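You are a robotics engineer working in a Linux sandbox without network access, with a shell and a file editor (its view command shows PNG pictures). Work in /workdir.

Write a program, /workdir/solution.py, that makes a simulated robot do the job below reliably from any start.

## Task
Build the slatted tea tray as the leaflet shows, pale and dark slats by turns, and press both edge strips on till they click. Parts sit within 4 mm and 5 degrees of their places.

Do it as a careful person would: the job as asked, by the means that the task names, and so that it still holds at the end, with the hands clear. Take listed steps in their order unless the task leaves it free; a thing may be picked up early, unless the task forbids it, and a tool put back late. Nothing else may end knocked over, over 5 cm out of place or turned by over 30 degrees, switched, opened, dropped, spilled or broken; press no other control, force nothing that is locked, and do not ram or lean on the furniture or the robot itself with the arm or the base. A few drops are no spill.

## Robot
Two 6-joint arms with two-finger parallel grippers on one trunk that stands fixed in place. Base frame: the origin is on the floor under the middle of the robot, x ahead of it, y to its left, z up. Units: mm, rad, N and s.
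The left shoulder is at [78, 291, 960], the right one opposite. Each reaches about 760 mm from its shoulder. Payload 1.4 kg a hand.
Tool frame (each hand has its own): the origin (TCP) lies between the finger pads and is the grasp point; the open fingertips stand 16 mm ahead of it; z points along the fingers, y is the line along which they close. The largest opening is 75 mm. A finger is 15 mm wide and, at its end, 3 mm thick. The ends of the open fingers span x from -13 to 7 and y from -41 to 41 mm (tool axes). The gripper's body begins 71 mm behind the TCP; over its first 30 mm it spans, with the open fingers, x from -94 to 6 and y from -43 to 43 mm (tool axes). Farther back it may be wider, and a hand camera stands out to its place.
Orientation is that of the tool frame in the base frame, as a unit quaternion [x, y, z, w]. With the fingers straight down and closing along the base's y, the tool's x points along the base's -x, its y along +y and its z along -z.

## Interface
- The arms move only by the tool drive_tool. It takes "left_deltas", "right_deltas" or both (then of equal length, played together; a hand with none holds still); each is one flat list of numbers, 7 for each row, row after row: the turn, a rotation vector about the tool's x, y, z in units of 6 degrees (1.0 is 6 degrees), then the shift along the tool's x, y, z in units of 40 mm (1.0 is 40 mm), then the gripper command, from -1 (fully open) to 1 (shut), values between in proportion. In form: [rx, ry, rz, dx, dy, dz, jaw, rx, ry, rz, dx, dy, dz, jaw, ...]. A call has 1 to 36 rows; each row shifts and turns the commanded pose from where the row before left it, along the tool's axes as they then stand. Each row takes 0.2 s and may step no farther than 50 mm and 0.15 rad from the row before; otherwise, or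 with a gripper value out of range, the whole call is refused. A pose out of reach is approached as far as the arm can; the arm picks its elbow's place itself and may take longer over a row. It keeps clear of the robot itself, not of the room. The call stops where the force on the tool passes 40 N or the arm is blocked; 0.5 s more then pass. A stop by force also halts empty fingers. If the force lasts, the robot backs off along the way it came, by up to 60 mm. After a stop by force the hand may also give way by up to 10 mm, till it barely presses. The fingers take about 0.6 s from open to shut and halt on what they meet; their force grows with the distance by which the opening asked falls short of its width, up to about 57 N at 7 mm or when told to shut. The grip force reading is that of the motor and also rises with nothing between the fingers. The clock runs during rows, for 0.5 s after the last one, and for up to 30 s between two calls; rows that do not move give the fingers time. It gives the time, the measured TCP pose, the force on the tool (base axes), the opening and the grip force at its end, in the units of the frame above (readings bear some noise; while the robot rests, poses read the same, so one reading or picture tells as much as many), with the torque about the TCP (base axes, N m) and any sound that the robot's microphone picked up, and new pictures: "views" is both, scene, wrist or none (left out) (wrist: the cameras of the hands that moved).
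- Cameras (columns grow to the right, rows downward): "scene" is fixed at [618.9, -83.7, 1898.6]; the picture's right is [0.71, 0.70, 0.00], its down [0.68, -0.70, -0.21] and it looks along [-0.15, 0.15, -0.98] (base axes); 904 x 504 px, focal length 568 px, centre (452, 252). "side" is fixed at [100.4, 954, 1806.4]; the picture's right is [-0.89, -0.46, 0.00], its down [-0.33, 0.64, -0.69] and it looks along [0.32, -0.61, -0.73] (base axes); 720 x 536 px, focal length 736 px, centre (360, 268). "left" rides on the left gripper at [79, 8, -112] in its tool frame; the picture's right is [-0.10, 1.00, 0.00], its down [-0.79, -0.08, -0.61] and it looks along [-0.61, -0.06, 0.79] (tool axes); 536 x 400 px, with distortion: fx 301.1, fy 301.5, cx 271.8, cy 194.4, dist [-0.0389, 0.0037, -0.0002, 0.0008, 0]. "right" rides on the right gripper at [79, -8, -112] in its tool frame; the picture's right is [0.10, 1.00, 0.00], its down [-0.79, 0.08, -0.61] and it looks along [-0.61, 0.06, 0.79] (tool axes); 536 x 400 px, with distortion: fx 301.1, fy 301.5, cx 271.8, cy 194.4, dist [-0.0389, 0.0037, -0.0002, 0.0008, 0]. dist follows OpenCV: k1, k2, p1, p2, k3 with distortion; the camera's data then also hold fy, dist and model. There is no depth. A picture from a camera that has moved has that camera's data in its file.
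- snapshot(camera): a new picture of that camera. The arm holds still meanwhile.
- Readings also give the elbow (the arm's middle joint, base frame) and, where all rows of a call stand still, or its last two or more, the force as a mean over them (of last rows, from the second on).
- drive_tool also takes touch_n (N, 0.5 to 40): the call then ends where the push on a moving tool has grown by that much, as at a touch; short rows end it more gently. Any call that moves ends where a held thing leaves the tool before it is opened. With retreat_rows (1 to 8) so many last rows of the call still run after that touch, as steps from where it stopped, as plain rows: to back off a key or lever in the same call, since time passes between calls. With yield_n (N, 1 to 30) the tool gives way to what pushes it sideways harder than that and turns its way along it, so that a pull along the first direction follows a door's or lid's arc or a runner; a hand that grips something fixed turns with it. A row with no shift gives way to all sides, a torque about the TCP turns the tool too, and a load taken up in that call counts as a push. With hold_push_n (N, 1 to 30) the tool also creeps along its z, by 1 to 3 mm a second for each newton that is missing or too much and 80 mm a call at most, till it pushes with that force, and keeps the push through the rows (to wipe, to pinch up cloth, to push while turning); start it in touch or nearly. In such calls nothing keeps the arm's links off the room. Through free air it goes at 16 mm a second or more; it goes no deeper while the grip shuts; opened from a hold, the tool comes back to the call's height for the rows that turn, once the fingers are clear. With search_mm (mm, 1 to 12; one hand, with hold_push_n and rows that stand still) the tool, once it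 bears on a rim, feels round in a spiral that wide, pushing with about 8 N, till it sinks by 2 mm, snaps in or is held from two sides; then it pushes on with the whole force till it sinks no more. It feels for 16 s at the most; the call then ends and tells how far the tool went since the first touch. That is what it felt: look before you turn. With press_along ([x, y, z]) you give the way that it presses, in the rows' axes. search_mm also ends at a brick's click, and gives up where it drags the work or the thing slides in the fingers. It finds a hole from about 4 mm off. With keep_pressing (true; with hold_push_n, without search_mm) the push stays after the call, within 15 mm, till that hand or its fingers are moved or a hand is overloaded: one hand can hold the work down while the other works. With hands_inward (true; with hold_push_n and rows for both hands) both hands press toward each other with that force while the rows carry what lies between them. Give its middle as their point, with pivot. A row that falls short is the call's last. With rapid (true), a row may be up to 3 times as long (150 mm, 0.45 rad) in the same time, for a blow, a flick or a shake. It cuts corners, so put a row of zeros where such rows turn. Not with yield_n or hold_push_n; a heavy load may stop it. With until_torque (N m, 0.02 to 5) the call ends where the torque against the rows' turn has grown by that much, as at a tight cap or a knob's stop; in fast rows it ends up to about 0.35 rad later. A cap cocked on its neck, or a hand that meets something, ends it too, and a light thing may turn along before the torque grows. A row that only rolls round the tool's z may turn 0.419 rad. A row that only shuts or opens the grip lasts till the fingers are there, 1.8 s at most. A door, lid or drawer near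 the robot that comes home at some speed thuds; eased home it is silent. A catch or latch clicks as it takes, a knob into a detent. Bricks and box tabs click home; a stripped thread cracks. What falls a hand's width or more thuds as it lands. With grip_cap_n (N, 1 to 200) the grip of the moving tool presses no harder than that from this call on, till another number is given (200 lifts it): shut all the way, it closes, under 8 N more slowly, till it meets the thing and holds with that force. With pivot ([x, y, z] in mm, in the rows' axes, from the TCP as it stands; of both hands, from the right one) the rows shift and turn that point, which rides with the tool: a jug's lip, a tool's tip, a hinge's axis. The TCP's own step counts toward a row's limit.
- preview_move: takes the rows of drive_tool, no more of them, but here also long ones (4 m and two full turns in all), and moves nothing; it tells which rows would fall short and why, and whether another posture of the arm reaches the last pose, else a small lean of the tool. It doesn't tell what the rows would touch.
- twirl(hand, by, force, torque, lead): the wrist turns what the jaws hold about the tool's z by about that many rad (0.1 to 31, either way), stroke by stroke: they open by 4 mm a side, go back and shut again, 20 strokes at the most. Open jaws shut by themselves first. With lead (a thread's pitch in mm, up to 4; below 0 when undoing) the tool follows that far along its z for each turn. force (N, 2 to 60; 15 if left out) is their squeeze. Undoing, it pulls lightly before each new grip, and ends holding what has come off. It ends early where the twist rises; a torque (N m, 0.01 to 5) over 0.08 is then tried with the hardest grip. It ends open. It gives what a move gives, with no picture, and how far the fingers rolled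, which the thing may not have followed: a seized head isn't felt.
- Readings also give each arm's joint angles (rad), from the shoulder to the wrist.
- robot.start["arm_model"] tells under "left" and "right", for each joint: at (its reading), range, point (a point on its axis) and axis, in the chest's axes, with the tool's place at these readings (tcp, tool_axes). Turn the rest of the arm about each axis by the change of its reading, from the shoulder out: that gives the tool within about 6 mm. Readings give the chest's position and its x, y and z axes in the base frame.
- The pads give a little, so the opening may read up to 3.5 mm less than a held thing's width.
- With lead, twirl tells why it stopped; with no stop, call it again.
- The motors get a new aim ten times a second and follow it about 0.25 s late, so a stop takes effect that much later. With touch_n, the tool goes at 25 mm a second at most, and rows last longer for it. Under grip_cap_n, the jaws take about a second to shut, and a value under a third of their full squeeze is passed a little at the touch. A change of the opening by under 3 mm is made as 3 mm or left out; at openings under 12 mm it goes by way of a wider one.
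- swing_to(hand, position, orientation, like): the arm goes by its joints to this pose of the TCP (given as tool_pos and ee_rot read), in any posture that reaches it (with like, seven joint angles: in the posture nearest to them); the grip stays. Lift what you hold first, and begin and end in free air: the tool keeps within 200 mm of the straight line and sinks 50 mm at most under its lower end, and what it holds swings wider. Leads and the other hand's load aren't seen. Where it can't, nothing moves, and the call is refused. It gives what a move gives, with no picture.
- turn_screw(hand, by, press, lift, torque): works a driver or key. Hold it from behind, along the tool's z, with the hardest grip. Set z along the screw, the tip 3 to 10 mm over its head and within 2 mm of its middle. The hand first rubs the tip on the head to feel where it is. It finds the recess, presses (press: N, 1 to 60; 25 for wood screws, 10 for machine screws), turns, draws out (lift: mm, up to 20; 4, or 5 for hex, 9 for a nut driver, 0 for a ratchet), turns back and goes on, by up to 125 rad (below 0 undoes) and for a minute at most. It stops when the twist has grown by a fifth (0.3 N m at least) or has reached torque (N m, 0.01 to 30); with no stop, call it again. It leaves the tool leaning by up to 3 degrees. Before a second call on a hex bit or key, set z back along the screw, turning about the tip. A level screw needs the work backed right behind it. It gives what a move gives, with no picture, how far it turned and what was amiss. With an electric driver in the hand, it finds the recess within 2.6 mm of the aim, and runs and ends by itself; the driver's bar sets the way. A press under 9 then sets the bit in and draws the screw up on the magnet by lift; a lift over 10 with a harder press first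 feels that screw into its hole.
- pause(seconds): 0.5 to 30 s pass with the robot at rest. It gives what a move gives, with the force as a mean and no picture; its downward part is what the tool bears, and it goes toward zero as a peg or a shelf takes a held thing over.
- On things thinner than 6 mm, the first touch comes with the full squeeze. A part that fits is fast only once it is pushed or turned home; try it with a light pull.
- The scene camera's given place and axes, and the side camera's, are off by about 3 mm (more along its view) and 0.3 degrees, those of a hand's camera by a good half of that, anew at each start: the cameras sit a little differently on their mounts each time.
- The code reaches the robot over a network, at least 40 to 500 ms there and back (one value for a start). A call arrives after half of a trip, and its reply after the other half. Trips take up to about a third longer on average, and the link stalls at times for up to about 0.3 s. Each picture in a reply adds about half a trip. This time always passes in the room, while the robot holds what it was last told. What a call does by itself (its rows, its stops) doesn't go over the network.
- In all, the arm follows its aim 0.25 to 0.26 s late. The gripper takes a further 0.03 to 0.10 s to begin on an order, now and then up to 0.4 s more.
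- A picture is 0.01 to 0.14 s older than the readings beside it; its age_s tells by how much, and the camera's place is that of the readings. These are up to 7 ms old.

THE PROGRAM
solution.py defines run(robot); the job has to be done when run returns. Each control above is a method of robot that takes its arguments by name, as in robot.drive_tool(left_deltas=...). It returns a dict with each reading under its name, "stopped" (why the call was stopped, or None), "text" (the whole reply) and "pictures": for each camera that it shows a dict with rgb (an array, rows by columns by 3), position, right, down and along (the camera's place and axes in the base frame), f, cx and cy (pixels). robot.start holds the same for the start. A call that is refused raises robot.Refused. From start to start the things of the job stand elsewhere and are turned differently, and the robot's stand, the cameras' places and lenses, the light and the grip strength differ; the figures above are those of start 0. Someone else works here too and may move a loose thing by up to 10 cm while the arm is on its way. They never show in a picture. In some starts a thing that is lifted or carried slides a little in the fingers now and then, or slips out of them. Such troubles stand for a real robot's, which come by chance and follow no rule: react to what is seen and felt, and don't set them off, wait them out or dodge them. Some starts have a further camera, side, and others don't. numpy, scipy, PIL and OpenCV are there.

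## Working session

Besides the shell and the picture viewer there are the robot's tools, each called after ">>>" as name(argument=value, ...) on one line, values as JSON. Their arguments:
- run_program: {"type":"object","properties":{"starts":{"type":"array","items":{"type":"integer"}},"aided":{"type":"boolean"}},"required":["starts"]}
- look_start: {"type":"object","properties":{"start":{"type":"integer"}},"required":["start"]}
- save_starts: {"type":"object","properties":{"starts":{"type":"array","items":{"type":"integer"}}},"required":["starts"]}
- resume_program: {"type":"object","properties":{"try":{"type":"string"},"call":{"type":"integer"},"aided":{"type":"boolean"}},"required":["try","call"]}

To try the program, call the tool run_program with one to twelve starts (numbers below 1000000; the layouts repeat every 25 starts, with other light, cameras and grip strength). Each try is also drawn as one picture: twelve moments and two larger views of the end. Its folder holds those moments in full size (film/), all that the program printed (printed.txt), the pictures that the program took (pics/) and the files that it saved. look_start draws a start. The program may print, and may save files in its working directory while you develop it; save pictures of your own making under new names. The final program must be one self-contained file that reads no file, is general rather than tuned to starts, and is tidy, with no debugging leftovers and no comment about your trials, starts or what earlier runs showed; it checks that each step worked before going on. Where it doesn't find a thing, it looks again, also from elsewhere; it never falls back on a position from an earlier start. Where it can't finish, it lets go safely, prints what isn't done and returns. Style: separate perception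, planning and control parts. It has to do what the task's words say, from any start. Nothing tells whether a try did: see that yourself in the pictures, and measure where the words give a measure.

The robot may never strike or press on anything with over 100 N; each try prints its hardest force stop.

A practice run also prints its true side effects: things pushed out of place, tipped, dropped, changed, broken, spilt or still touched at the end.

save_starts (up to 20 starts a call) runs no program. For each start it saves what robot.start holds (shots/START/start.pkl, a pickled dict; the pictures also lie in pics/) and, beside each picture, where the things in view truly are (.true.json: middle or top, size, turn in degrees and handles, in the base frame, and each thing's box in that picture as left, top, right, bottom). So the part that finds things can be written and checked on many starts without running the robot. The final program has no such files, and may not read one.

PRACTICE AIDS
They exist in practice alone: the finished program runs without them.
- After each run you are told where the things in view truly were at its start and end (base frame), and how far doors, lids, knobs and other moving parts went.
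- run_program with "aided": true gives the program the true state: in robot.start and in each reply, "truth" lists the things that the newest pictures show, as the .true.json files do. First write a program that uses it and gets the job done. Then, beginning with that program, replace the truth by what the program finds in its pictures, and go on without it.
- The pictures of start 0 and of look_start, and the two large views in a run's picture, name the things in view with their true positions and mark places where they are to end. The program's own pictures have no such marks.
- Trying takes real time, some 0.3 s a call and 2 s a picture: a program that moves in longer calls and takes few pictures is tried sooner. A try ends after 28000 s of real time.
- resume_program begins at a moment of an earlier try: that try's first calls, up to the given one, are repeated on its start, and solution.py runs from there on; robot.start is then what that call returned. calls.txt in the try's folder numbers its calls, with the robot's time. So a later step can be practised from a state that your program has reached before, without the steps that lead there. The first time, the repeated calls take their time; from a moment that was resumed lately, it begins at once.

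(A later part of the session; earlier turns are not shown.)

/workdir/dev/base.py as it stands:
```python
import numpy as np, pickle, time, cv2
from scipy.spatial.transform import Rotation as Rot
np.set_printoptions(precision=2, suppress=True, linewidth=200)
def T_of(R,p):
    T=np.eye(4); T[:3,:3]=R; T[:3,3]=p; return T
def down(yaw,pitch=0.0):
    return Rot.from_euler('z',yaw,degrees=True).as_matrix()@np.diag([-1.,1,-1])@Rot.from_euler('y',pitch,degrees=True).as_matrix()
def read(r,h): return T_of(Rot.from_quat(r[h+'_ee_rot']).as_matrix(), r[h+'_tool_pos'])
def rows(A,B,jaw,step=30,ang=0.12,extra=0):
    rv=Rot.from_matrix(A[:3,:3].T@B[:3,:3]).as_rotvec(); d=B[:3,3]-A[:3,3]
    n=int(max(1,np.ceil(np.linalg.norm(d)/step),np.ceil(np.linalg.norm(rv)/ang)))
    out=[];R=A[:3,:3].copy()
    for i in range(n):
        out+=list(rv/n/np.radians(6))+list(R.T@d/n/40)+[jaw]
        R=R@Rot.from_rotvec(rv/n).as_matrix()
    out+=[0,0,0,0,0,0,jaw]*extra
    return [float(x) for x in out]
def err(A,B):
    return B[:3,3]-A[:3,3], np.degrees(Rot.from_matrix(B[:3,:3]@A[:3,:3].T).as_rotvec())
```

```bash
cd /workdir; cat src/c_fit.py dev/lib.py dev/kin0.py
```

```text
# ======================================================================================
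# Perception: fitting the models' edges to pictures
# ======================================================================================

class Node:
    """An uncertain pose, relative to its parent. With no spread it is taken as known."""

    def __init__(self, local, sigma=None, parent=None):
        self.local, self.parent = local, parent
        self.expect(local, sigma)

    def expect(self, local, sigma):
        self.local = self.mean = local
        self.information = None if sigma is None else np.diag(np.asarray(sigma, float) ** -2)
        self.covariance = None if sigma is None else np.diag(np.asarray(sigma, float) ** 2)

    @property
    def pose(self):
        return self.local if self.parent is None else self.parent.pose @ self.local

    def chain(self):
        return [self] + (self.parent.chain() if self.parent else [])


class Body:
    """A shape that rides on a node."""

    def __init__(self, shape, node):
        self.shape, self.node = shape, node

    @property
    def pose(self):
        return self.node.pose


class View:
    """A picture with its camera, and the robot's bodies that may hide things in it."""

    def __init__(self, picture, node, screens=()):
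        self.image = cv2.GaussianBlur(picture["rgb"].astype(np.float32), (0, 0), 0.6)
        self.focal = np.array([picture["f"], picture.get("fy", picture["f"])])
        self.centre = np.array([picture["cx"], picture["cy"]]) - 0.5
        self.lens = np.asarray(picture.get("dist", np.zeros(5)), float)
        self.node, self.screens = node, list(screens)

    def project(self, points):
        """Pixels of points given in the base frame; far off the picture for those out of view."""
        seen = transform(inverse(self.node.pose), points)
        depth = np.maximum(seen[..., 2], 1.0)
        x, y = seen[..., 0] / depth, seen[..., 1] / depth
        k1, k2, p1, p2, _ = self.lens
        square = np.minimum(x * x + y * y, 4.0)
        radial = 1 + square * (k1 + square * k2)
        bent = np.stack([x * radial + 2 * p1 * x * y + p2 * (square + 2 * x * x),
                         y * radial + p1 * (square + 2 * y * y) + 2 * p2 * x * y], axis=-1)
        return np.where(((seen[..., 2] > 20) & (square < 4))[..., None], bent * self.focal + self.centre, -1e4)

    def contains(self, pixels, margin=3):
        height, width = self.image.shape[:2]
        return ((pixels >= margin) & (pixels <= np.array([width, height]) - 1 - margin)).all(axis=-1)

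    def colours(self, pixels):
        """Colours at a table of pixels."""
        return cv2.remap(self.image, pixels.astype(np.float32), None, cv2.INTER_LINEAR,
                         borderMode=cv2.BORDER_REPLICATE)

    def cast(self, targets, bodies):
        """What the camera sees toward each target: the share of the way, material and normal."""
        origin = self.node.pose[:3, 3]
        rays = targets - origin
        share = np.where(rays[:, 2] < -1e-6, (TABLE_Z - 0.3 - origin[2]) / np.minimum(rays[:, 2], -1e-6), 1e6)
        material, normal = np.full(len(rays), TABLE), np.tile(UP, (len(rays), 1))
        for body in list(bodies) + self.screens:
            place = body.pose
            start, local = transform(inverse(place), origin), rays @ place[:3, :3]
            near = np.arange(len(rays))
            if body.shape.bounds.depth(start) > 0:
                near = np.flatnonzero(np.isfinite(body.shape.bounds.hit(start, local)[0]))
            for solid in body.shape.solids if len(near) else ():
                entry, face = solid.hit(start, local[near])
                nearer = entry < share[near]
                rows = near[nearer]
                share[rows], material[rows] = entry[nearer], solid.material
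                normal[rows] = face[nearer] @ place[:3, :3].T
        return share, material, normal


def expected_colour(material, normal):
    return COLOURS[material] * (0.6 + 0.4 * np.clip(normal[:, 2:], -0.3, 1))


class Outline:
    """The edge points of one body that one view should show, and the step in colour across each."""

    LEAST_CONTRAST = 18.0

    def __init__(self, view, body, bodies):
        self.view, self.body = view, body
        shape, place = body.shape, body.pose
        points = transform(place, shape.points)
        self.resting = np.outer(points[:, 2] < TABLE_Z + 0.8, UP)
        sight = unit(view.node.pose[:3, 3] - points) @ place[:3, :3]
        facing = np.maximum((sight * shape.first_faces).sum(1), (sight * shape.second_faces).sum(1))
        self.rows = np.flatnonzero((facing > 0.05) & view.contains(view.project(points)))
        self.contrast, self.clean = np.zeros((0, 3)), np.zeros(0, bool)
        if len(self.rows):
            self._keep_visible(points[self.rows], bodies)
        self.found = self.normals = np.zeros((len(self.rows), 2))
        self.weights = np.zeros(len(self.rows))

    def _keep_visible(self, points, bodies):
        view = self.view
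        sight = points - view.node.pose[:3, 3]
        distance = np.linalg.norm(sight, axis=1)
        across = unit(np.cross(sight, self.body.shape.tangents[self.rows] @ self.body.pose[:3, :3].T))
        pixel = across * (distance / view.focal[0])[:, None]
        offsets = (-2.2, -0.3, 0.3, 2.2, 0.0)
        targets = np.vstack([points + offset * pixel for offset in offsets])
        share, material, normal = view.cast(targets, bodies)
        colour = expected_colour(material, normal).reshape(len(offsets), -1, 3)
        share, material = share.reshape(len(offsets), -1), material.reshape(len(offsets), -1)
        contrast = colour[2] - colour[1]
        size = np.linalg.norm(contrast, axis=1)
        beside = np.linalg.norm(colour[0] - colour[1], axis=1) + np.linalg.norm(colour[3] - colour[2], axis=1)
        keep = ((1 - share[4]) * distance < 0.6) & (material != ROBOT).all(axis=0) & (size > self.LEAST_CONTRAST)
        keep &= beside < 0.8 * size
        toward = view.project(points + pixel) - view.project(points)
        self.rows = self.rows[keep]
        flip = np.sign((self.geometry()[2] * toward[keep]).sum(1))
        self.contrast = contrast[keep] * flip[:, None]

    def __len__(self):
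        return len(self.rows)

    def points(self):
        """The points in the base frame. Edges that rest on the table show a little above it."""
        return transform(self.body.pose, self.body.shape.points[self.rows]) + self.resting[self.rows] * SINK

    def geometry(self):
        """The points in the base frame, their pixels, the edges' normals and spacing in pixels."""
        shape, place, points = self.body.shape, self.body.pose, self.points()
        pixels = self.view.project(points)
        along = (self.view.project(points + 0.1 * shape.tangents[self.rows] @ place[:3, :3].T) - pixels) * 10
        return points, pixels, unit(along[:, ::-1] * (1, -1)), np.linalg.norm(along, axis=1)

    def response(self, reach):
        """How much the picture looks like the expected step, each half pixel along the normals."""
        _, pixels, normals, spacing = self.geometry()
        offsets = np.arange(-reach - 1, reach + 1.01, 0.5)
        line = pixels[:, None] + offsets[:, None] * normals[:, None]
        along = (normals[:, ::-1] * (1, -1) * np.minimum(spacing / 3, 2.0)[:, None])[:, None]
        profile = sum(self.view.colours(line + k * along) for k in (-1, 0, 1)) / 3
        profile = np.einsum("nkc,nc->nk", profile, unit(self.contrast))
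        size = np.linalg.norm(self.contrast, axis=1)[:, None]
        return offsets[2:-2], (profile[:, 4:] - profile[:, :-4]) / size, size[:, 0]

    def measure(self, reach):
        """Seeks each point's edge within so many pixels."""
        _, pixels, self.normals, spacing = self.geometry()
        offsets, response, size = self.response(reach)
        middle = response[:, 1:-1]
        peaks = (middle >= response[:, :-2]) & (middle > response[:, 2:]) & (middle > 0.1) & (middle * size[:, None] > 5)
        score = np.where(peaks, np.minimum(middle, 0.45) * np.exp(-(offsets[1:-1] / reach) ** 2), 0)
        rows, best = np.arange(len(self)), score.argmax(axis=1) + 1
        before, peak, after = (response[rows, best + k] for k in (-1, 0, 1))
        fine = np.clip(0.25 * (after - before) / np.maximum(2 * peak - before - after, 1e-6), -0.25, 0.25)
        self.found = pixels + (offsets[best] + fine)[:, None] * self.normals
        self.weights = (score.max(axis=1) > 0) * np.minimum(spacing / 6, 1) * np.clip(peak * size / 30, 0, 1)
        self.weights *= 1 - 0.8 * self.resting[self.rows, 2]

    def misses(self):
        """How far, in pixels, each point lies from the edge found for it."""
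        return ((self.geometry()[1] - self.found) * self.normals).sum(1)

    def support(self):
        """The number of points that lie on an edge in the picture."""
        return int(((self.weights > 0) & (np.abs(self.misses()) < 1.2)).sum()) if len(self) else 0

    def jacobians(self):
        """For each uncertain node, how the misses change with a step of it."""
        points = self.points()
        pixels = self.view.project(points)
        slope = np.stack([((self.view.project(points + 0.05 * axis) - pixels) * self.normals).sum(1) * 20
                          for axis in np.eye(3)], axis=1)
        of_body, of_view = self.body.node.chain(), self.view.node.chain()
        for node in of_body + of_view:
            if node.information is not None and (node in of_body) != (node in of_view):
                place = node.pose
                local = slope @ place[:3, :3] * (1 if node in of_body else -1)
                yield node, np.c_[local, np.cross(transform(inverse(place), points), local)]


PIXEL_NOISE = 0.8


def adjust(outlines, nodes, tolerance):
    """One robust Gauss-Newton step on the nodes. Returns the posterior information matrix."""
    where = {node: slice(6 * k, 6 * k + 6) for k, node in enumerate(nodes)}
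    information, gradient = np.zeros((6 * len(nodes),) * 2), np.zeros(6 * len(nodes))
    for node, block in where.items():
        information[block, block] += node.information
        gradient[block] += node.information @ step_between(node.mean, node.local)
    for outline in outlines:
        misses = outline.misses()
        weights = outline.weights / (1 + (misses / tolerance) ** 2) ** 2 / PIXEL_NOISE ** 2
        blocks = [(where[node], jacobian) for node, jacobian in outline.jacobians() if node in where]
        for block, jacobian in blocks:
            gradient[block] += jacobian.T @ (weights * misses)
            for other, second in blocks:
                information[block, other] += jacobian.T @ (weights[:, None] * second)
    step = -np.linalg.solve(information, gradient)
    for node, block in where.items():
        node.local = node.local @ step_pose(step[block])
    return information


def outlines_of(views, targets, bodies):
    every = (Outline(view, body, bodies) for view in views for body in targets)
    return [outline for outline in every if len(outline)]


def fit(views, targets, bodies, nodes, reaches=((8, 5), (3, 2))):
    """Moves the nodes till the targets' edges lie on those in the pictures. Returns the outlines."""
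    for stage in reaches:
        outlines = outlines_of(views, targets, bodies)
        for reach in stage:
            for outline in outlines:
                outline.measure(reach)
            for share in (0.8, 0.5):
                information = adjust(outlines, nodes, share * reach)
    covariance = np.linalg.inv(information)
    for k, node in enumerate(nodes):
        node.covariance = covariance[6 * k:6 * k + 6, 6 * k:6 * k + 6]
    return outlines


def camera_pose(picture):
    u, _, v = np.linalg.svd(np.c_[picture["right"], picture["down"], picture["along"]])
    return pose(picture["position"], u @ v)


def hand_bodies(node, opening, own_camera):
    bodies = [Body(PALM, node)] + [Body(FINGERS[side], Node(pose((0, side * opening / 2, 0)), parent=node))
                                   for side in SIDES]
    return bodies if own_camera else bodies + [Body(CAMERA_MOUNT, node)]


def slide_search(view, outlines, reach, turns=(0.0,)):
    """The turn of the camera that lays the outlines best on the picture's edges."""
    blurred = cv2.GaussianBlur(view.image, (0, 0), 2.0)
    slopes = np.dstack([cv2.Sobel(blurred, -1, 1, 0), cv2.Sobel(blurred, -1, 0, 1)]) / 8
    points, _, normals, spacing = (np.concatenate(x) for x in zip(*(o.geometry() for o in outlines)))
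    contrast = np.vstack([o.contrast for o in outlines])
    pick = np.flatnonzero(np.diff(np.floor(np.cumsum(spacing) / max(spacing.sum() / 400, 6)), prepend=0))
    size = np.linalg.norm(contrast[pick], axis=1)
    pattern = (normals[pick, :, None] * (contrast[pick] / size[:, None] ** 2)[:, None]).reshape(-1, 6)
    seen = transform(inverse(view.node.pose), points[pick])
    angles = np.arange(-reach, reach + 1e-9, 2.5 / view.focal[0])
    best = (-np.inf, None)
    for turn, tilt in itertools.product(turns, angles):
        vectors = np.c_[np.full(len(angles), tilt), angles, np.full(len(angles), turn)]
        turned = np.einsum("nj,kji->kni", seen, Rotation.from_rotvec(vectors).as_matrix())
        pixels = view.project(transform(view.node.pose, turned))
        column, row = np.clip(np.rint(pixels), 0, np.array(slopes.shape[1::-1]) - 1).astype(int).transpose(2, 0, 1)
        response = np.clip((slopes[row, column] * pattern).sum(-1) * 6, -0.3, 0.7) * view.contains(pixels)
        scores = response @ np.minimum(size / 120, 1)
        if scores.max() > best[0]:
            best = (scores.max(), vectors[scores.argmax()])
    return pose(axes=rotation(best[1]))
import glob,pickle,time,json,sys
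exec(''.join(open(f).read() for f in sorted(glob.glob('/workdir/src/[a-c]_*.py'))))
np.set_printoptions(precision=2, suppress=True, linewidth=200)
def read(r,h): return pose(r[h+'_tool_pos'],Rotation.from_quat(r[h+'_ee_rot']).as_matrix())
def draw(view,outlines,S=2,mask=False,bodies=()):
    im=cv2.resize(np.clip(view.image,0,255).astype(np.uint8)[...,::-1],None,fx=S,fy=S,interpolation=cv2.INTER_CUBIC)
    for o in outlines:
        if o.view is not view: continue
        px=o.geometry()[1]; m=o.misses()
        for p,w,e in zip(px,o.weights,m):
            c=(0,255,0) if w>0 and abs(e)<0.6 else (255,255,0) if w>0 and abs(e)<1.2 else (0,0,255)
            cv2.circle(im,tuple(int(v) for v in ((p+0.5)*S-0.5)*16),16,c,-1,cv2.LINE_AA,4)
    if mask:
        H,W=view.image.shape[:2]; u,v=np.meshgrid(np.arange(W),np.arange(H))
        K=np.array([[view.focal[0],0,view.centre[0]],[0,view.focal[1],view.centre[1]],[0,0,1]])
        xy=cv2.undistortPoints(np.stack([u,v],-1).reshape(-1,1,2).astype(np.float32),K,view.lens).reshape(-1,2)
        _,m,_=view.cast(transform(view.node.pose,np.c_[xy,np.ones(len(xy))]*100),bodies)
        m=cv2.resize((m==ROBOT).reshape(H,W).astype(np.uint8),None,fx=S,fy=S,interpolation=cv2.INTER_NEAREST)
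        cv2.drawContours(im,cv2.findContours(m,cv2.RETR_LIST,cv2.CHAIN_APPROX_NONE)[0],-1,(255,0,255),1)
    return im
def grid(ims,cols,name):
    h=max(i.shape[0] for i in ims); w=max(i.shape[1] for i in ims)
    ims=[cv2.copyMakeBorder(i,0,h-i.shape[0],0,w-i.shape[1],0) for i in ims]
    while len(ims)%cols: ims.append(np.zeros_like(ims[0]))
    cv2.imwrite(name,np.vstack([np.hstack(ims[i:i+cols]) for i in range(0,len(ims),cols)]))
import sys; sys.path.insert(0,'/workdir/dev')
from base import *
class Kin:
    def __init__(s,m,chest):
        k=[0,1,3,4,5,6]
        s.at=np.array(m['at'])[k]; s.rng=np.array(m['range'])[k]; s.pt=np.array(m['point'])[k]+chest
        s.ax=np.array(m['axis'])[k]; s.ax/=np.linalg.norm(s.ax,axis=1)[:,None]
        u,_,v=np.linalg.svd(np.array(m['tool_axes']).T)
        s.T0=T_of(u@v,np.array(m['tcp'])+chest)
    def fk(s,q,jac=False):
        T=np.eye(4); A=[];P=[]
        for i in range(6):
            A.append(T[:3,:3]@s.ax[i]); P.append(T[:3,:3]@s.pt[i]+T[:3,3])
            R=cv2.Rodrigues(s.ax[i]*(q[i]-s.at[i]))[0]
            T=T@T_of(R,s.pt[i]-R@s.pt[i])
        T=T@s.T0
        if not jac: return T
        A=np.array(A);P=np.array(P)
        return T,np.vstack([np.cross(A,T[:3,3]-P).T,A.T]),P
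    def ik(s,T,q=None):
        q=s.at.copy() if q is None else q.copy()
        for it in range(60):
            F,J,_=s.fk(q,True)
            e=np.r_[T[:3,3]-F[:3,3],200*cv2.Rodrigues(T[:3,:3]@F[:3,:3].T)[0].ravel()]
            if np.linalg.norm(e)<0.1: return q
            J=J.copy(); J[3:]*=200
            d=np.linalg.solve(J.T@J+25*np.eye(6),J.T@e)
            d*=min(1,0.4/np.abs(d).max())
            q=np.clip(q+d,s.rng[:,0],s.rng[:,1])
        return None
if __name__=='__main__':
    d=pickle.load(open('shots/0/start.pkl','rb'))
    K={h:Kin(d['arm_model'][h],np.array(d['chest position'])) for h in ('left','right')}
    L=pickle.load(open('runs/003_start0/log.pkl','rb'))
    for h,T,r in L[48:]:
        q=np.array(r[h+'_joint angles'])[[0,1,3,4,5,6]]
        print(q,*err(K[h].fk(q),read(r,h)))
    for h in K:
        k=K[h]; T,J,P=k.fk(np.array([0,0,np.pi/2,np.pi/2,np.pi/2,0]),True); print(T,P,J[3:].T)
    k=K['left']
    def mx(y,z,yaw,p):
        best=0;q=None
        for x in range(380,820,10):
            q2=k.ik(T_of(down(yaw,-p),[x,y,z]),q)
            if q2 is not None and q2[2]>0.35 and abs(q2[3])<1.48 and abs(q2[5])<2.0: best=x;q=q2
        return best
    for yaw in (0,-30,-60,-90):
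      for z in (755,810,860):
        print('yaw',yaw,'z',z)
        for y in (300,150,50,-50,-150):
            print('  y',y,[mx(y,z,yaw,p) for p in (0,10,20,30,40,50)])
```

```bash
cd /workdir; cat runs/005_start20/solution.py | tail -90; cat runs/005_start20/printed.txt | tail -60; cat dev/mont.py dev/crop.py
```

```text
        A=np.array(A);P=np.array(P)
        return T,np.vstack([np.cross(A,T[:3,3]-P).T,A.T]),P
    def ik(s,T,q=None):
        q=s.at.copy() if q is None else q.copy()
        for it in range(60):
            F,J,_=s.fk(q,True)
            e=np.r_[T[:3,3]-F[:3,3],200*cv2.Rodrigues(T[:3,:3]@F[:3,:3].T)[0].ravel()]
            if np.linalg.norm(e)<0.1: return q
            J=J.copy(); J[3:]*=200
            d=np.linalg.solve(J.T@J+25*np.eye(6),J.T@e)
            d*=min(1,0.4/np.abs(d).max())
            q=np.clip(q+d,s.rng[:,0],s.rng[:,1])
        return None
P=lambda x,y,z,yaw,pitch=0,roll=0:T_of(down(yaw,-pitch)@Rot.from_euler('x',roll,degrees=True).as_matrix(),[x,y,z])
class X:
    def __init__(s,robot):
        s.robot=robot; r=robot.start; s.r=r; s.log=[('start',None,r)]
        s.K={h:Kin(r['arm_model'][h],np.array(r['chest position'])) for h in ('left','right')}
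        s.cmd={h:read(r,h) for h in s.K}; s.jaw={h:-1 for h in s.K}
    def go(s,h,T,jaw=None,views='none',extra=1,step=30,quiet=False,**k):
        if jaw is not None: s.jaw[h]=jaw
        q=np.array(s.r[h+'_joint angles'])[[0,1,3,4,5,6]]
        A=s.cmd[h]; rv=Rot.from_matrix(A[:3,:3].T@T[:3,:3]).as_rotvec()
        for u in np.linspace(0,1,9)[1:]:
            q=s.K[h].ik(T_of(A[:3,:3]@Rot.from_rotvec(rv*u).as_matrix(),A[:3,3]*(1-u)+T[:3,3]*u),q)
            if q is None or q[2]<0.3 or abs(q[3])>1.51 or abs(q[5])>2.03:
                print('SKIP',h,T[:3,3],u,q); return None
        r=s.robot.drive_tool(**{h+'_deltas':rows(A,T,s.jaw[h],step=step,extra=extra)},views=views,**k)
        s.cmd[h]=T; s.r=r
        e=err(T,read(r,h))
        if not quiet: print(len(s.log),h,'t',r['t'],'cmd',T[:3,3],'err',*e,'F',r[h+'_wrist_force'],r[h+'_opening'],r[h+'_gripper_force'],r['stopped'])
        if 'out of reach' in r['text'] or r['stopped']:
            print([l for l in r['text'].split('\n') if not l.startswith(('left_','right_','chest'))]); s.cmd[h]=read(r,h)
        s.log.append((h,T,r)); return r
    def snap(s,c):
        r=s.robot.snapshot(camera=c); s.log.append(('snap',c,r)); return r
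    def save(s): pickle.dump(s.log,open('log.pkl','wb'))
def lean(x,y,z,head,l,spin):
    return T_of(down(head,-l)@Rot.from_euler('z',spin,degrees=True).as_matrix(),[x,y,z])
def run(robot):
    x=X(robot); rng=np.random.default_rng(0); L,R='left','right'
    def corr(h,T,g=1):
        dp,dr=err(read(x.r,h),T); C=x.cmd[h]
        x.go(h,T_of(Rot.from_rotvec(np.radians(dr)*g).as_matrix()@C[:3,:3],C[:3,3]+g*dp),quiet=True,extra=0)
    def show(h,T):
        dp,dr=err(T,read(x.r,h)); return '(%4.1f %4.1f %4.1f |%4.1f %4.1f %4.1f)'%(*dp,*dr)
    def dither(h,C,amp):
        out=[];A=x.cmd[h]
        for k,a in enumerate(amp):
            B=T_of(Rot.from_rotvec(np.radians(a*0.25)*np.array([1,1,1])).as_matrix()@C[:3,:3],C[:3,3]+a*np.array([1,1,1.]))
            out+=rows(A,B,-1); A=B
        out+=rows(A,C,-1); x.cmd[h]=C
        x.r=robot.drive_tool(**{h+'_deltas':out},views='none')
    for g in (1,0.6):
      for k in range(4):
        T=P(440+rng.uniform(-15,15),100+rng.uniform(-15,15),860+rng.uniform(-10,10),-90+rng.uniform(-3,3),15)
        x.go(L,T,quiet=True); s=show(L,T)
        for i in range(4): corr(L,T,g); s+=show(L,T)
        print(g,s)
    for k in range(5):
        T=P(440+rng.uniform(-15,15),100+rng.uniform(-15,15),860+rng.uniform(-10,10),-90+rng.uniform(-3,3),15)
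        x.go(L,T,quiet=True); s=show(L,T)
        for i in range(2): dither(L,T,[3,-2.5,2,-1.5,1,-.5]); s+=show(L,T)
        print('dither',s)
    x.go(L,P(400,250,900,-90,15)); x.go(L,P(368,320,790,-90,15),jaw=1,extra=4)
    x.go(L,P(380,420,790,-90,15))
    for z in (765,760,756,753,750,746,742,738,742,750,756,765): x.go(L,P(380,420,z,-90,15),step=5,extra=2)
    r=robot.drive_tool(left_deltas=rows(x.cmd[L],P(380,420,740,-90,15),1,step=2),touch_n=4,views='none'); print(r['stopped'],r['left_tool_pos'],r['left_wrist_force'])
    r=robot.drive_tool(left_deltas=[0,0,0,0,0,0,1]*3,views='none'); print(r['stopped'],r['left_tool_pos'],r['left_wrist_force'])
    x.r=r; x.cmd[L]=read(r,L)
    x.go(L,P(380,420,870,-90,15))
    # frame
    x.go(L,P(520,130,870,-90,20),jaw=0.2)
    x.go(L,P(562,112,850,-93,25),jaw=0.2)
    x.go(L,P(562,112,792,-93,25),step=10,views='wrist')
    x.go(L,P(562,112,792,-93,25),jaw=1,extra=4)
    for d in (20,40,62): x.go(L,P(562-d,112,792,-93,25),step=6); print(x.r['truth'][0] if x.r.get('truth') else None)
    x.go(L,P(500,112,792,-83,25),step=6,views='both'); print(x.r['truth'][0])
    x.go(L,P(500,112,792,-83,25),jaw=0.2,extra=3)
    x.go(L,P(500,112,870,-83,25)); x.go(L,P(350,300,950,0,0))
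    # rake
    x.go(R,P(450,-250,900,0,20),jaw=1)
    for sp in (0,):
        x.go(R,lean(600,-270,830,3,52,-75))
        x.go(R,lean(752,-272,790,3,54,-75),views='both'); x.snap('side')
        for z in (775,768,762,757): x.go(R,lean(756,-272,z,3,54,-75),step=5)
        x.snap('side')
        x.go(R,lean(720,-272,757,3,54,-75),step=5,views='both'); x.snap('side')
        x.go(R,lean(720,-272,800,3,54,-75),views='both')
    x.save()
1 (-1.4 -0.4 -0.0 | 0.0  0.1  0.0)(-0.5 -0.2  0.8 |-0.1 -0.0  0.0)( 0.2  0.1 -0.0 |-0.0  0.0  0.0)( 0.2  0.1 -0.0 |-0.0  0.0  0.0)( 0.3 -0.3  0.3 |-0.0 -0.2 -0.3)
1 (-0.3 -2.7 -4.7 |-0.0  0.1 -0.2)(-1.6  0.4 -1.0 | 0.1  0.4  0.0)(-0.7  0.8  1.1 | 0.1  0.4  0.0)( 0.8 -0.5  3.1 |-0.2 -0.6  0.0)( 1.6  1.3  1.9 |-0.2 -0.4 -0.0)
1 ( 1.3  1.7 -3.7 | 0.1  0.2  0.3)(-0.5 -0.3  0.2 | 0.0  0.1  0.0)(-0.4 -0.1 -0.0 | 0.0  0.1  0.0)( 0.1 -0.4  0.9 |-0.1 -0.2 -0.2)(-0.1  0.2  1.3 |-0.1 -0.1 -0.1)
1 ( 0.2  1.3  2.9 |-0.4 -0.4 -0.2)( 0.3 -0.5 -0.4 |-0.1  0.3  0.1)( 0.9  0.3  0.0 | 0.0  0.1  0.1)(-0.1 -1.1 -0.1 | 0.0  0.1 -0.0)(-0.6 -0.4 -1.1 | 0.1  0.3  0.1)
0.6 (-3.5  0.3 -3.8 | 0.4  0.9 -0.1)(-1.7 -0.5 -1.1 | 0.2  0.3 -0.1)( 0.5  0.6  0.1 |-0.0 -0.3  0.0)( 0.4  0.4 -0.4 |-0.0 -0.3  0.0)( 1.1 -1.2  3.0 |-0.1 -0.2  0.0)
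0.6 (-0.2  1.2 -1.4 |-0.0  0.2 -0.3)(-0.5  0.8 -1.5 |-0.0  0.3 -0.3)(-0.6  1.0 -1.5 | 0.1  0.3  0.1)( 0.7  0.3  0.4 |-0.1 -0.0  0.1)( 0.5  0.2  0.6 |-0.1  0.1  0.1)
0.6 (-1.2  0.6  1.7 |-0.3 -0.3 -0.2)(-0.7  0.3 -0.4 |-0.1  0.0 -0.2)( 0.0 -0.0 -0.0 | 0.1 -0.2  0.1)( 0.3 -0.2  0.3 | 0.0 -0.1  0.2)( 0.2 -0.1 -0.4 | 0.1 -0.0  0.1)
0.6 ( 0.9 -0.6  1.5 | 0.1 -0.3  0.2)(-0.9  0.4 -1.0 | 0.4  0.1  0.2)(-0.5  0.6 -1.2 | 0.0  0.2 -0.2)(-0.2 -0.1 -0.9 |-0.0  0.1 -0.3)( 0.3  0.3 -0.4 | 0.0  0.0 -0.3)
dither (-0.3  2.5 -2.0 | 0.2  0.4  0.1)(-1.4  1.0 -1.6 |-0.0  0.1 -0.0)(-1.2  0.7 -2.0 | 0.1  0.3 -0.1)
dither (-0.1 -1.4  0.5 |-0.0 -0.4 -0.2)( 0.5  0.4  0.1 |-0.0 -0.0 -0.1)(-0.7  0.3  0.4 |-0.1  0.0 -0.1)
dither (-1.1  1.2  0.1 |-0.2  0.1  0.1)(-0.5  0.8 -1.1 | 0.0  0.2 -0.0)( 0.1  0.4 -0.3 |-0.1  0.0 -0.2)
dither (-1.0 -0.8 -3.9 | 0.1  0.5 -0.3)( 0.2  2.0 -1.4 | 0.1  0.3 -0.1)(-0.6  1.5 -0.3 | 0.1  0.2  0.1)
dither ( 2.5  1.1 -1.0 | 0.1  0.1  0.4)( 0.1  0.7 -0.1 |-0.1  0.1 -0.1)(-0.4 -0.3  0.7 | 0.0  0.1 -0.2)
46 left t 63.2 cmd [400. 250. 900.] err [ 1.7  0.  -3.2] [ 0.14 -0.25 -0.05] F [3.4, -1.2, 0.1] 74.9 0.1 None
47 left t 65.6 cmd [368. 320. 790.] err [1.1 0.7 1.2] [ 0.13 -0.24  0.03] F [-0.7, 0.2, 0.4] 0.0 39.7 None
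48 left t 67.2 cmd [380. 420. 790.] err [ 2.1 -0.7 -1.1] [-0.11 -0.32  0.04] F [-1.0, -2.4, 0.8] 0.0 40.0 None
49 left t 69.2 cmd [380. 420. 765.] err [ 2.2 -0.3  1.9] [-0.19 -0.24  0.03] F [0.1, -0.5, 1.2] 0.0 40.4 None
50 left t 70.5 cmd [380. 420. 760.] err [ 1.3 -0.2  1.8] [-0.19 -0.24  0.03] F [0.6, -0.7, 0.2] 0.0 39.6 None
51 left t 71.7 cmd [380. 420. 756.] err [ 1.2 -0.3  2.1] [-0.19 -0.24  0.03] F [1.2, -0.4, 2.1] 0.0 40.3 None
52 left t 72.8 cmd [380. 420. 753.] err [1.7 0.1 3.8] [-0.19 -0.24  0.03] F [0.3, -1.4, 3.4] 0.0 39.7 None
53 left t 74.0 cmd [380. 420. 750.] err [1.9 0.  6.5] [-0.03 -0.4   0.05] F [-2.4, -1.5, 5.5] 0.0 40.5 None
54 left t 75.2 cmd [380. 420. 746.] err [ 2.1 -0.2 10.3] [-0.03 -0.4   0.05] F [-2.8, -1.6, 7.9] 0.0 40.2 None
55 left t 76.5 cmd [380. 420. 742.] err [ 2.1 -0.3 14. ] [-0.03 -0.4   0.05] F [-2.4, -1.4, 10.4] 0.0 40.1 None
56 left t 77.7 cmd [380. 420. 738.] err [ 2.  -0.1 17.6] [-0.03 -0.4   0.05] F [-3.2, -1.9, 13.1] 0.0 40.1 None
57 left t 78.9 cmd [380. 420. 742.] err [ 1.9  0.2 14. ] [-0.03 -0.38  0.21] F [-1.4, -0.7, 10.2] 0.0 40.1 None
58 left t 80.2 cmd [380. 420. 750.] err [1.9 0.  6.7] [-0.19 -0.22  0.19] F [1.1, 1.2, 3.2] 0.0 40.1 None
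59 left t 81.7 cmd [380. 420. 756.] err [1.4 0.1 1. ] [-0.19 -0.24  0.03] F [0.9, 0.3, 1.0] 0.0 40.3 None
60 left t 83.0 cmd [380. 420. 765.] err [-0.2 -1.2 -1.9] [-0.27 -0.   -0.  ] F [1.1, 0.5, -0.1] 0.0 40.0 None
stopped in row 3 (left hand): the force on the tool changed by as much as was asked; the commanded pose now lies on the row's line, as far along as the tool got [380.4, 419.0, 762.9] [-0.2, 0.0, 0.3]
None [380.0, 419.6, 763.0] [0.4, 0.1, 0.3]
61 left t 87.1 cmd [380. 420. 870.] err [-1.6 -1.4 -4.3] [-0.11  0.32 -0.04] F [-2.0, -0.8, -1.7] 0.0 39.9 None
62 left t 90.1 cmd [520. 130. 870.] err [0.3 1.2 0.9] [ 0.62 -0.19 -0.13] F [-5.9, 2.5, -1.5] 30.0 0.0 None
SKIP left [562. 112. 850.] 1.0 None
63 left t 92.9 cmd [562. 112. 792.] err [-4.9  2.6 -3.3] [ 0.84  0.81 -0.01] F [-5.1, 1.5, -0.2] 30.0 0.0 None
64 left t 94.8 cmd [562. 112. 792.] err [-2.   1.8 -4.1] [ 0.67  0.14 -0.02] F [4.0, -1.2, -0.2] 0.0 43.4 None
65 left t 96.4 cmd [542. 112. 792.] err [-0.5  3.3 -5. ] [ 0.67  0.14 -0.02] F [11.4, -2.7, -0.8] 0.0 43.1 None
{'name': 'tea tray frame', 'centre': [600.0, 98.0, 775.0], 'size': [300.0, 182.0, 70.0], 'yaw': -92.0, 'tilt': 0, 'foot_top_z': [740.0, 810.0]}
66 left t 98.0 cmd [522. 112. 792.] err [16.9  1.7  0.5] [-0.36 -3.71  0.09] F [6.2, -0.6, 1.0] 0.0 43.1 None
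{'name': 'tea tray frame', 'centre': [600.0, 98.0, 775.0], 'size': [300.0, 182.0, 70.0], 'yaw': -92.0, 'tilt': 0, 'foot_top_z': [740.0, 810.0]}
67 left t 99.7 cmd [500. 112. 792.] err [35.8  0.5  4.7] [-0.62 -7.96  0.02] F [-0.3, 2.1, -1.6] 0.0 42.8 None
{'name': 'tea tray frame', 'centre': [600.0, 98.0, 775.0], 'size': [300.0, 182.0, 70.0], 'yaw': -92.0, 'tilt': 0, 'foot_top_z': [740.0, 810.0]}
68 left t 100.9 cmd [500. 112. 792.] err [35.9  1.6  5.9] [-0.21 -7.78 -0.36] F [9.6, 0.0, -2.0] 0.0 42.6 None
{'name': 'tea tray frame', 'centre': [599.0, 98.0, 775.0], 'size': [300.0, 182.0, 70.0], 'yaw': -92.0, 'tilt': 0, 'foot_top_z': [740.0, 810.0]}
69 left t 102.8 cmd [500. 112. 792.] err [47.   2.7  9.7] [ -0.17 -10.58   0.18] F [8.3, 1.6, -2.4] 29.6 0.0 None
70 left t 104.2 cmd [500. 112. 870.] err [-0.7  5.7 -7. ] [ 1.27  0.11 -0.11] F [-1.0, 0.8, -1.6] 30.0 0.1 None
71 left t 107.6 cmd [350. 300. 950.] err [ 1.1 -2.  -3.2] [ 0.11 -0.11 -0.23] F [2.6, -0.2, 1.7] 30.0 0.1 None
72 right t 110.0 cmd [ 450. -250.  900.] err [ 1.8 -1.5  4.1] [-0.11 -0.28 -0.02] F [-1.9, 0.9, 0.1] 0.0 38.9 None
73 right t 113.4 cmd [ 600. -270.  830.] err [-0.1 -1.4  4.8] [-0.02  0.12 -0.29] F [-0.6, -0.3, 0.8] 0.0 38.9 None
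74 right t 115.4 cmd [ 752. -272.  790.] err [1.1 0.4 2.5] [ 0.11 -0.24 -0.17] F [-13.1, -1.8, 3.2] 0.0 39.7 None
76 right t 117.3 cmd [ 756. -272.  775.] err [-0.3 -0.5  1.5] [ 0.09  0.03 -0.25] F [-6.6, -0.7, 2.0] 0.0 38.7 None
77 right t 118.5 cmd [ 756. -272.  768.] err [ 0.1 -0.1  4.7] [ 0.11 -0.24 -0.17] F [-3.0, 0.2, 1.0] 0.0 39.8 None
78 right t 119.7 cmd [ 756. -272.  762.] err [-0.7 -0.1  0.9] [ 0.06  0.2  -0.16] F [-4.4, -1.5, 1.2] 0.0 39.5 None
79 right t 120.7 cmd [ 756. -272.  757.] err [0.9 0.1 3.6] [ 0.01 -0.04 -0.29] F [-4.1, -0.8, 2.5] 0.0 39.1 None
81 right t 123.2 cmd [ 720. -272.  757.] err [-0.6 -1.9 -4.7] [-0.03  0.45 -0.1 ] F [4.1, 0.5, -1.3] 0.0 38.8 None
83 right t 124.7 cmd [ 720. -272.  800.] err [ 1.4 -1.9 -0.6] [ 0.03 -0.47 -0.05] F [2.9, 0.3, -1.8] 0.0 38.9 None
import sys,cv2,numpy as np
out=sys.argv[1]; cols=int(sys.argv[2]); sc=float(sys.argv[3])
ims=[cv2.imread(f) for f in sys.argv[4:]]
h=max(i.shape[0] for i in ims); w=max(i.shape[1] for i in ims)
T=[]
for f,i in zip(sys.argv[4:],ims):
    c=np.zeros((h,w,3),np.uint8); c[:i.shape[0],:i.shape[1]]=i
    c=cv2.resize(c,None,fx=sc,fy=sc,interpolation=cv2.INTER_CUBIC if sc>1 else cv2.INTER_AREA)
    cv2.putText(c,f.split('/')[-1][:-4],(5,c.shape[0]-8),0,0.5,(0,255,255),1); T.append(c)
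while len(T)%cols: T.append(np.zeros_like(T[0]))
cv2.imwrite(out,np.vstack([np.hstack(T[i:i+cols]) for i in range(0,len(T),cols)]))
import sys,cv2,numpy as np
# out cols size  then file:x:y:half[:gamma]
out=sys.argv[1]; cols=int(sys.argv[2]); S=int(sys.argv[3]); T=[]
for a in sys.argv[4:]:
    p=a.split(':'); im=cv2.imread(p[0]); x,y,h=map(int,p[1:4]); g=float(p[4]) if len(p)>4 else 1
    im=cv2.copyMakeBorder(im,200,200,200,200,0)
    c=im[y-h+200:y+h+200,x-h+200:x+h+200]; c=cv2.resize(c,(S,S),interpolation=cv2.INTER_CUBIC)
    c=(255*(c/255.)**g).astype(np.uint8)
    cv2.putText(c,'%s %d,%d +-%d'%(p[0].split('/')[-1][:-4],x,y,h),(5,S-8),0,0.5,(0,255,255),1); T.append(c)
while len(T)%cols: T.append(np.zeros_like(T[0]))
cv2.imwrite(out,np.vstack([np.hstack(T[i:i+cols]) for i in range(0,len(T),cols)]))
```

View /workdir/runs/005_start20/film.png

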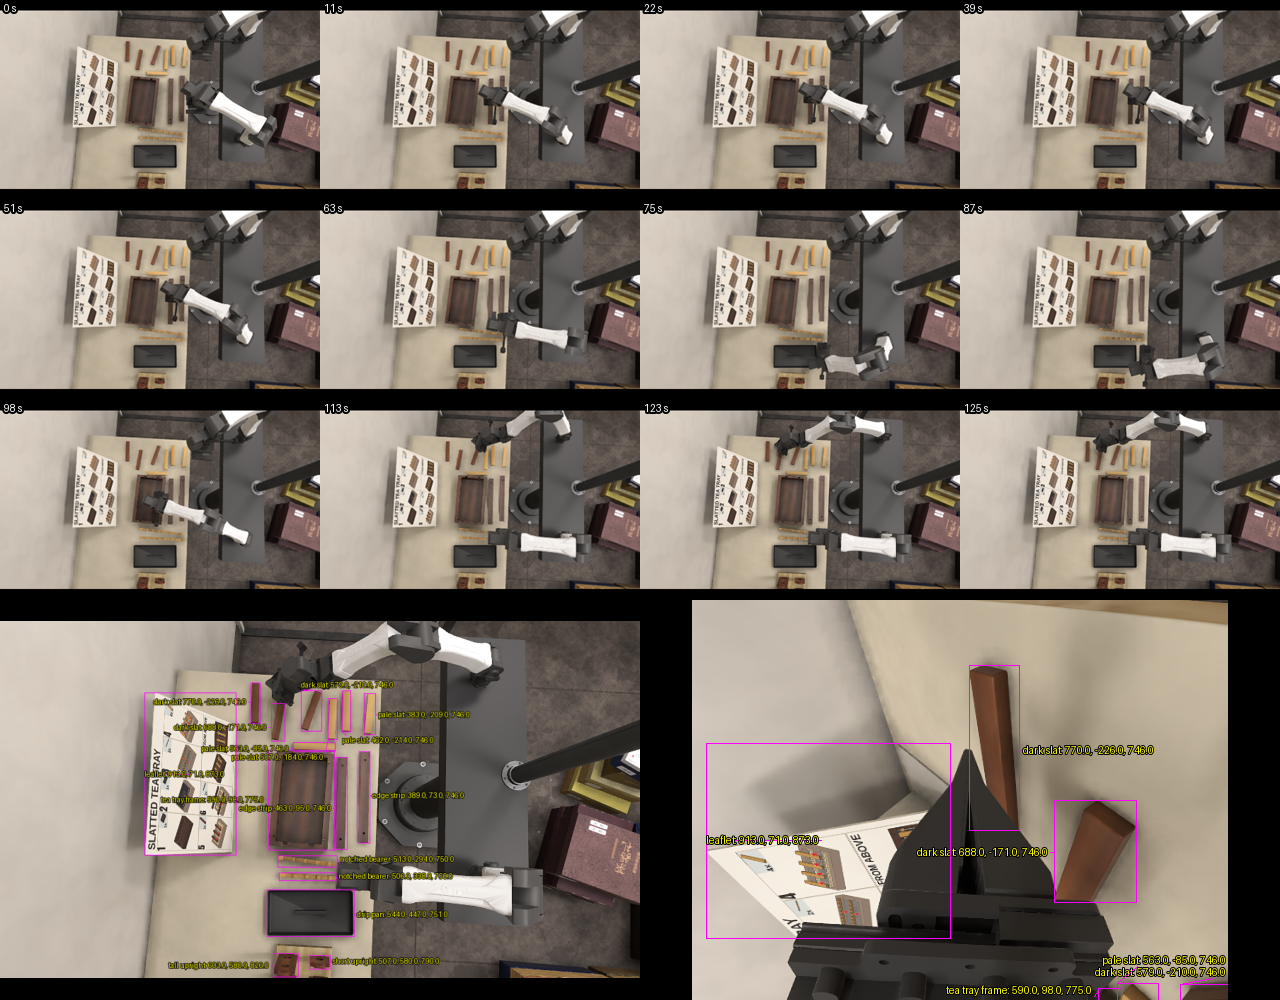

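```bash
cd /workdir; P=runs/005_start20/pics; python3 dev/mont.py m0.png 3 0.8 $P/090_left.png $P/097_left.png $P/105_right.png $P/112_right.png $P/114_right.png; python3 dev/mont.py m1.png 2 1.0 $P/106_side.png $P/111_side.png $P/113_side.png $P/097_scene.png; sed -n 85,100p runs/005_start20/calls.txt | cut -c1-200
```

```text
85 113.4 s drive_tool
86 115.4 s drive_tool
87 115.6 s snapshot
88 117.3 s drive_tool
89 118.5 s drive_tool
90 119.7 s drive_tool
91 120.7 s drive_tool
92 120.8 s snapshot
93 123.2 s drive_tool
94 123.4 s snapshot
95 124.7 s drive_tool
```

View /workdir/m0.png

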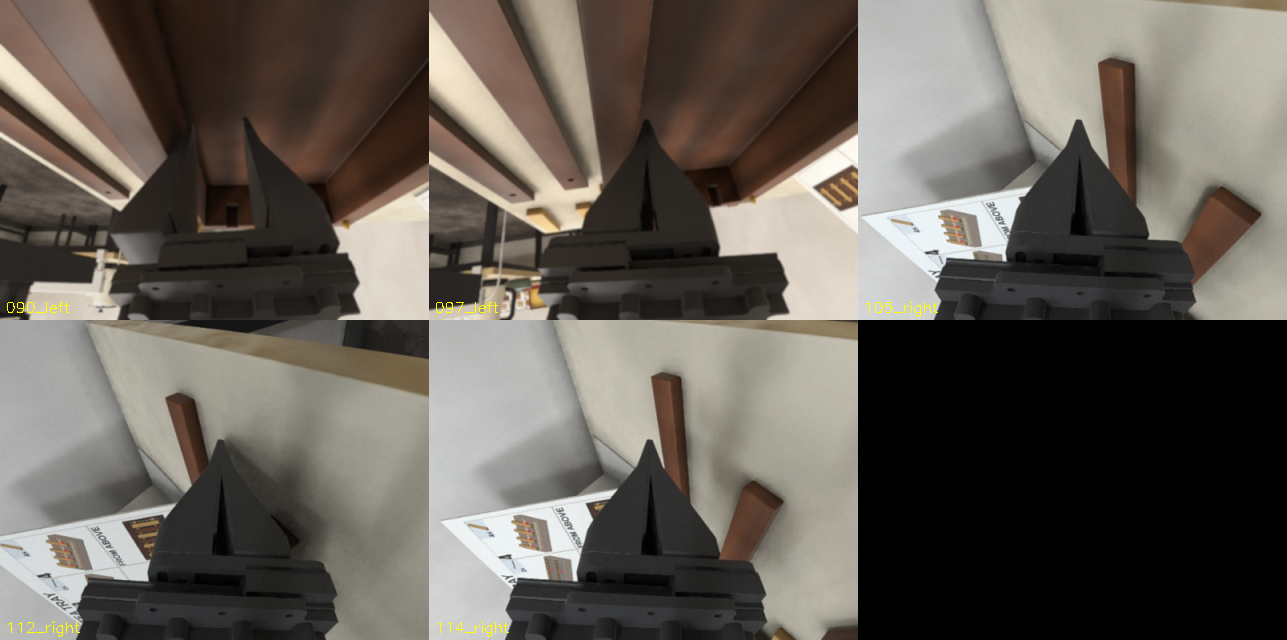

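View /workdir/m1.png

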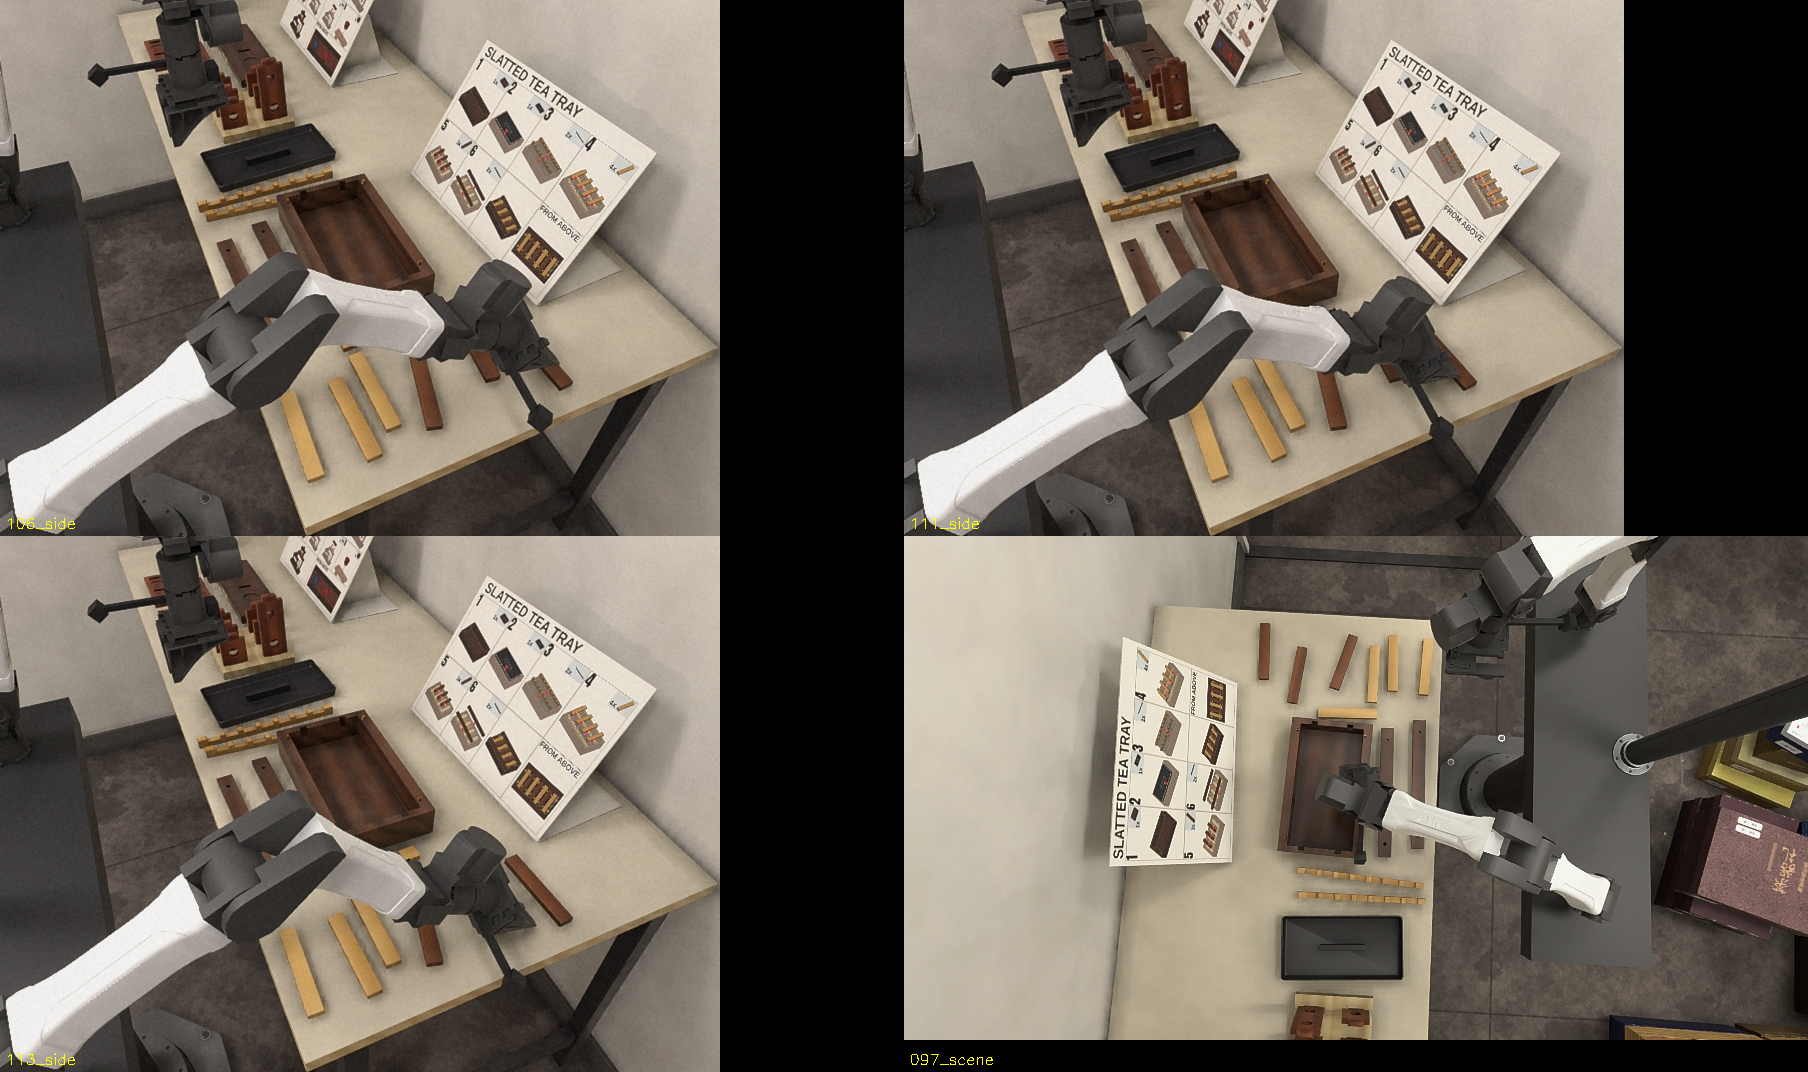

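```bash
cd /workdir; cat > dev/lay.py <<'E'
import json,numpy as np,cv2,glob
T=[]
def things(s):
    d={}
    for f in sorted(glob.glob(f'/workdir/shots/{s}/pics/000_*.true.json')):
        j=json.load(open(f)); j=j if isinstance(j,list) else j.get('things',j)
        for t in j: d[(t['name'],tuple(t.get('centre',t.get('top'))))]=t
    return list(d.values())
if __name__=='__main__':
  for s in range(25):
    im=np.full((200,380,3),255,np.uint8); S=0.3
    px=lambda p:np.c_[(700-p[:,1])*S,(900-p[:,0])*S]
    line=[]
    for t in things(s):
        c=np.array(t['centre'][:2]); a=np.radians(t.get('yaw',0)); L,W=t['size'][:2]
        R=np.array([[np.cos(a),-np.sin(a)],[np.sin(a),np.cos(a)]])
        p=np.array([[1,1],[1,-1],[-1,-1],[-1,1]])*[L/2,W/2]@R.T+c
        col={'pale slat':(0,190,255),'dark slat':(0,60,160),'edge strip':(120,0,120),'notched bearer':(0,160,0),'drip pan':(0,0,0),'tea tray frame':(200,0,0)}.get(t['name'],(150,150,150))
        cv2.polylines(im,[(px(p)*16).astype(np.int32)],True,col,1,cv2.LINE_AA,4)
        if t['name']=='dark slat':
            v=c-[60,-300]; r=np.linalg.norm(v); e=min(np.linalg.norm(v+k*55*R[:,0]) for k in(-1,1))
            rel=(np.degrees(a-np.arctan2(v[1],v[0]))+90)%180-90
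            line.append((round(r),round(e),round(rel)))
    for y in(-300,300):
        for r in (500,700): cv2.circle(im,tuple(int(v) for v in px(np.array([[60,y]]))[0]),int(r*S),(210,210,210),1)
    cv2.putText(im,str(s),(3,15),0,0.5,(0,0,255),1); cv2.rectangle(im,(0,0),(379,199),(0,0,0),1); T.append(im); print(s,sorted(line))
  cv2.imwrite('/workdir/a.png',np.vstack([np.hstack(T[i:i+5]) for i in range(0,25,5)]))
E
python3 dev/lay.py
```

```text
0 [(510, 501, 77), (572, 554, 68), (709, 657, 18)]
1 [(516, 515, 86), (585, 585, 87), (704, 702, -86)]
2 [(506, 494, 74), (556, 539, 70), (708, 674, 50)]
3 [(505, 493, 74), (556, 547, 77), (687, 659, 58)]
4 [(527, 509, 68), (601, 592, 77), (729, 678, 20)]
5 [(517, 502, 71), (563, 552, 76), (727, 726, 87)]
6 [(501, 497, 82), (566, 567, 88), (708, 681, -58)]
7 [(500, 499, -86), (573, 574, 87), (659, 654, -82)]
8 [(506, 504, 85), (554, 553, 86), (654, 599, 9)]
9 [(507, 495, 74), (561, 562, 88), (695, 677, 69)]
10 [(508, 501, 80), (561, 562, -88), (629, 624, -82)]
11 [(503, 497, 81), (555, 550, 82), (613, 608, -82)]
12 [(507, 502, 82), (553, 548, 82), (636, 623, -74)]
13 [(500, 500, 87), (546, 548, 89), (692, 666, 60)]
14 [(508, 505, 83), (558, 552, 81), (723, 668, -2)]
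15 [(506, 499, 80), (553, 551, 85), (664, 610, 4)]
16 [(501, 497, 82), (617, 583, -49), (660, 622, 45)]
17 [(522, 522, 88), (578, 579, -89), (726, 677, 27)]
18 [(508, 497, 76), (574, 556, 69), (674, 670, 83)]
19 [(501, 502, 88), (585, 587, 90), (696, 642, 10)]
20 [(527, 505, 64), (641, 627, 72), (714, 713, 87)]
21 [(511, 508, -84), (592, 593, -88), (709, 709, -89)]
22 [(501, 497, 83), (603, 572, -54), (735, 729, 81)]
23 [(507, 503, 83), (561, 550, 76), (676, 634, -38)]
24 [(513, 500, 74), (624, 569, -5), (717, 699, 69)]
```

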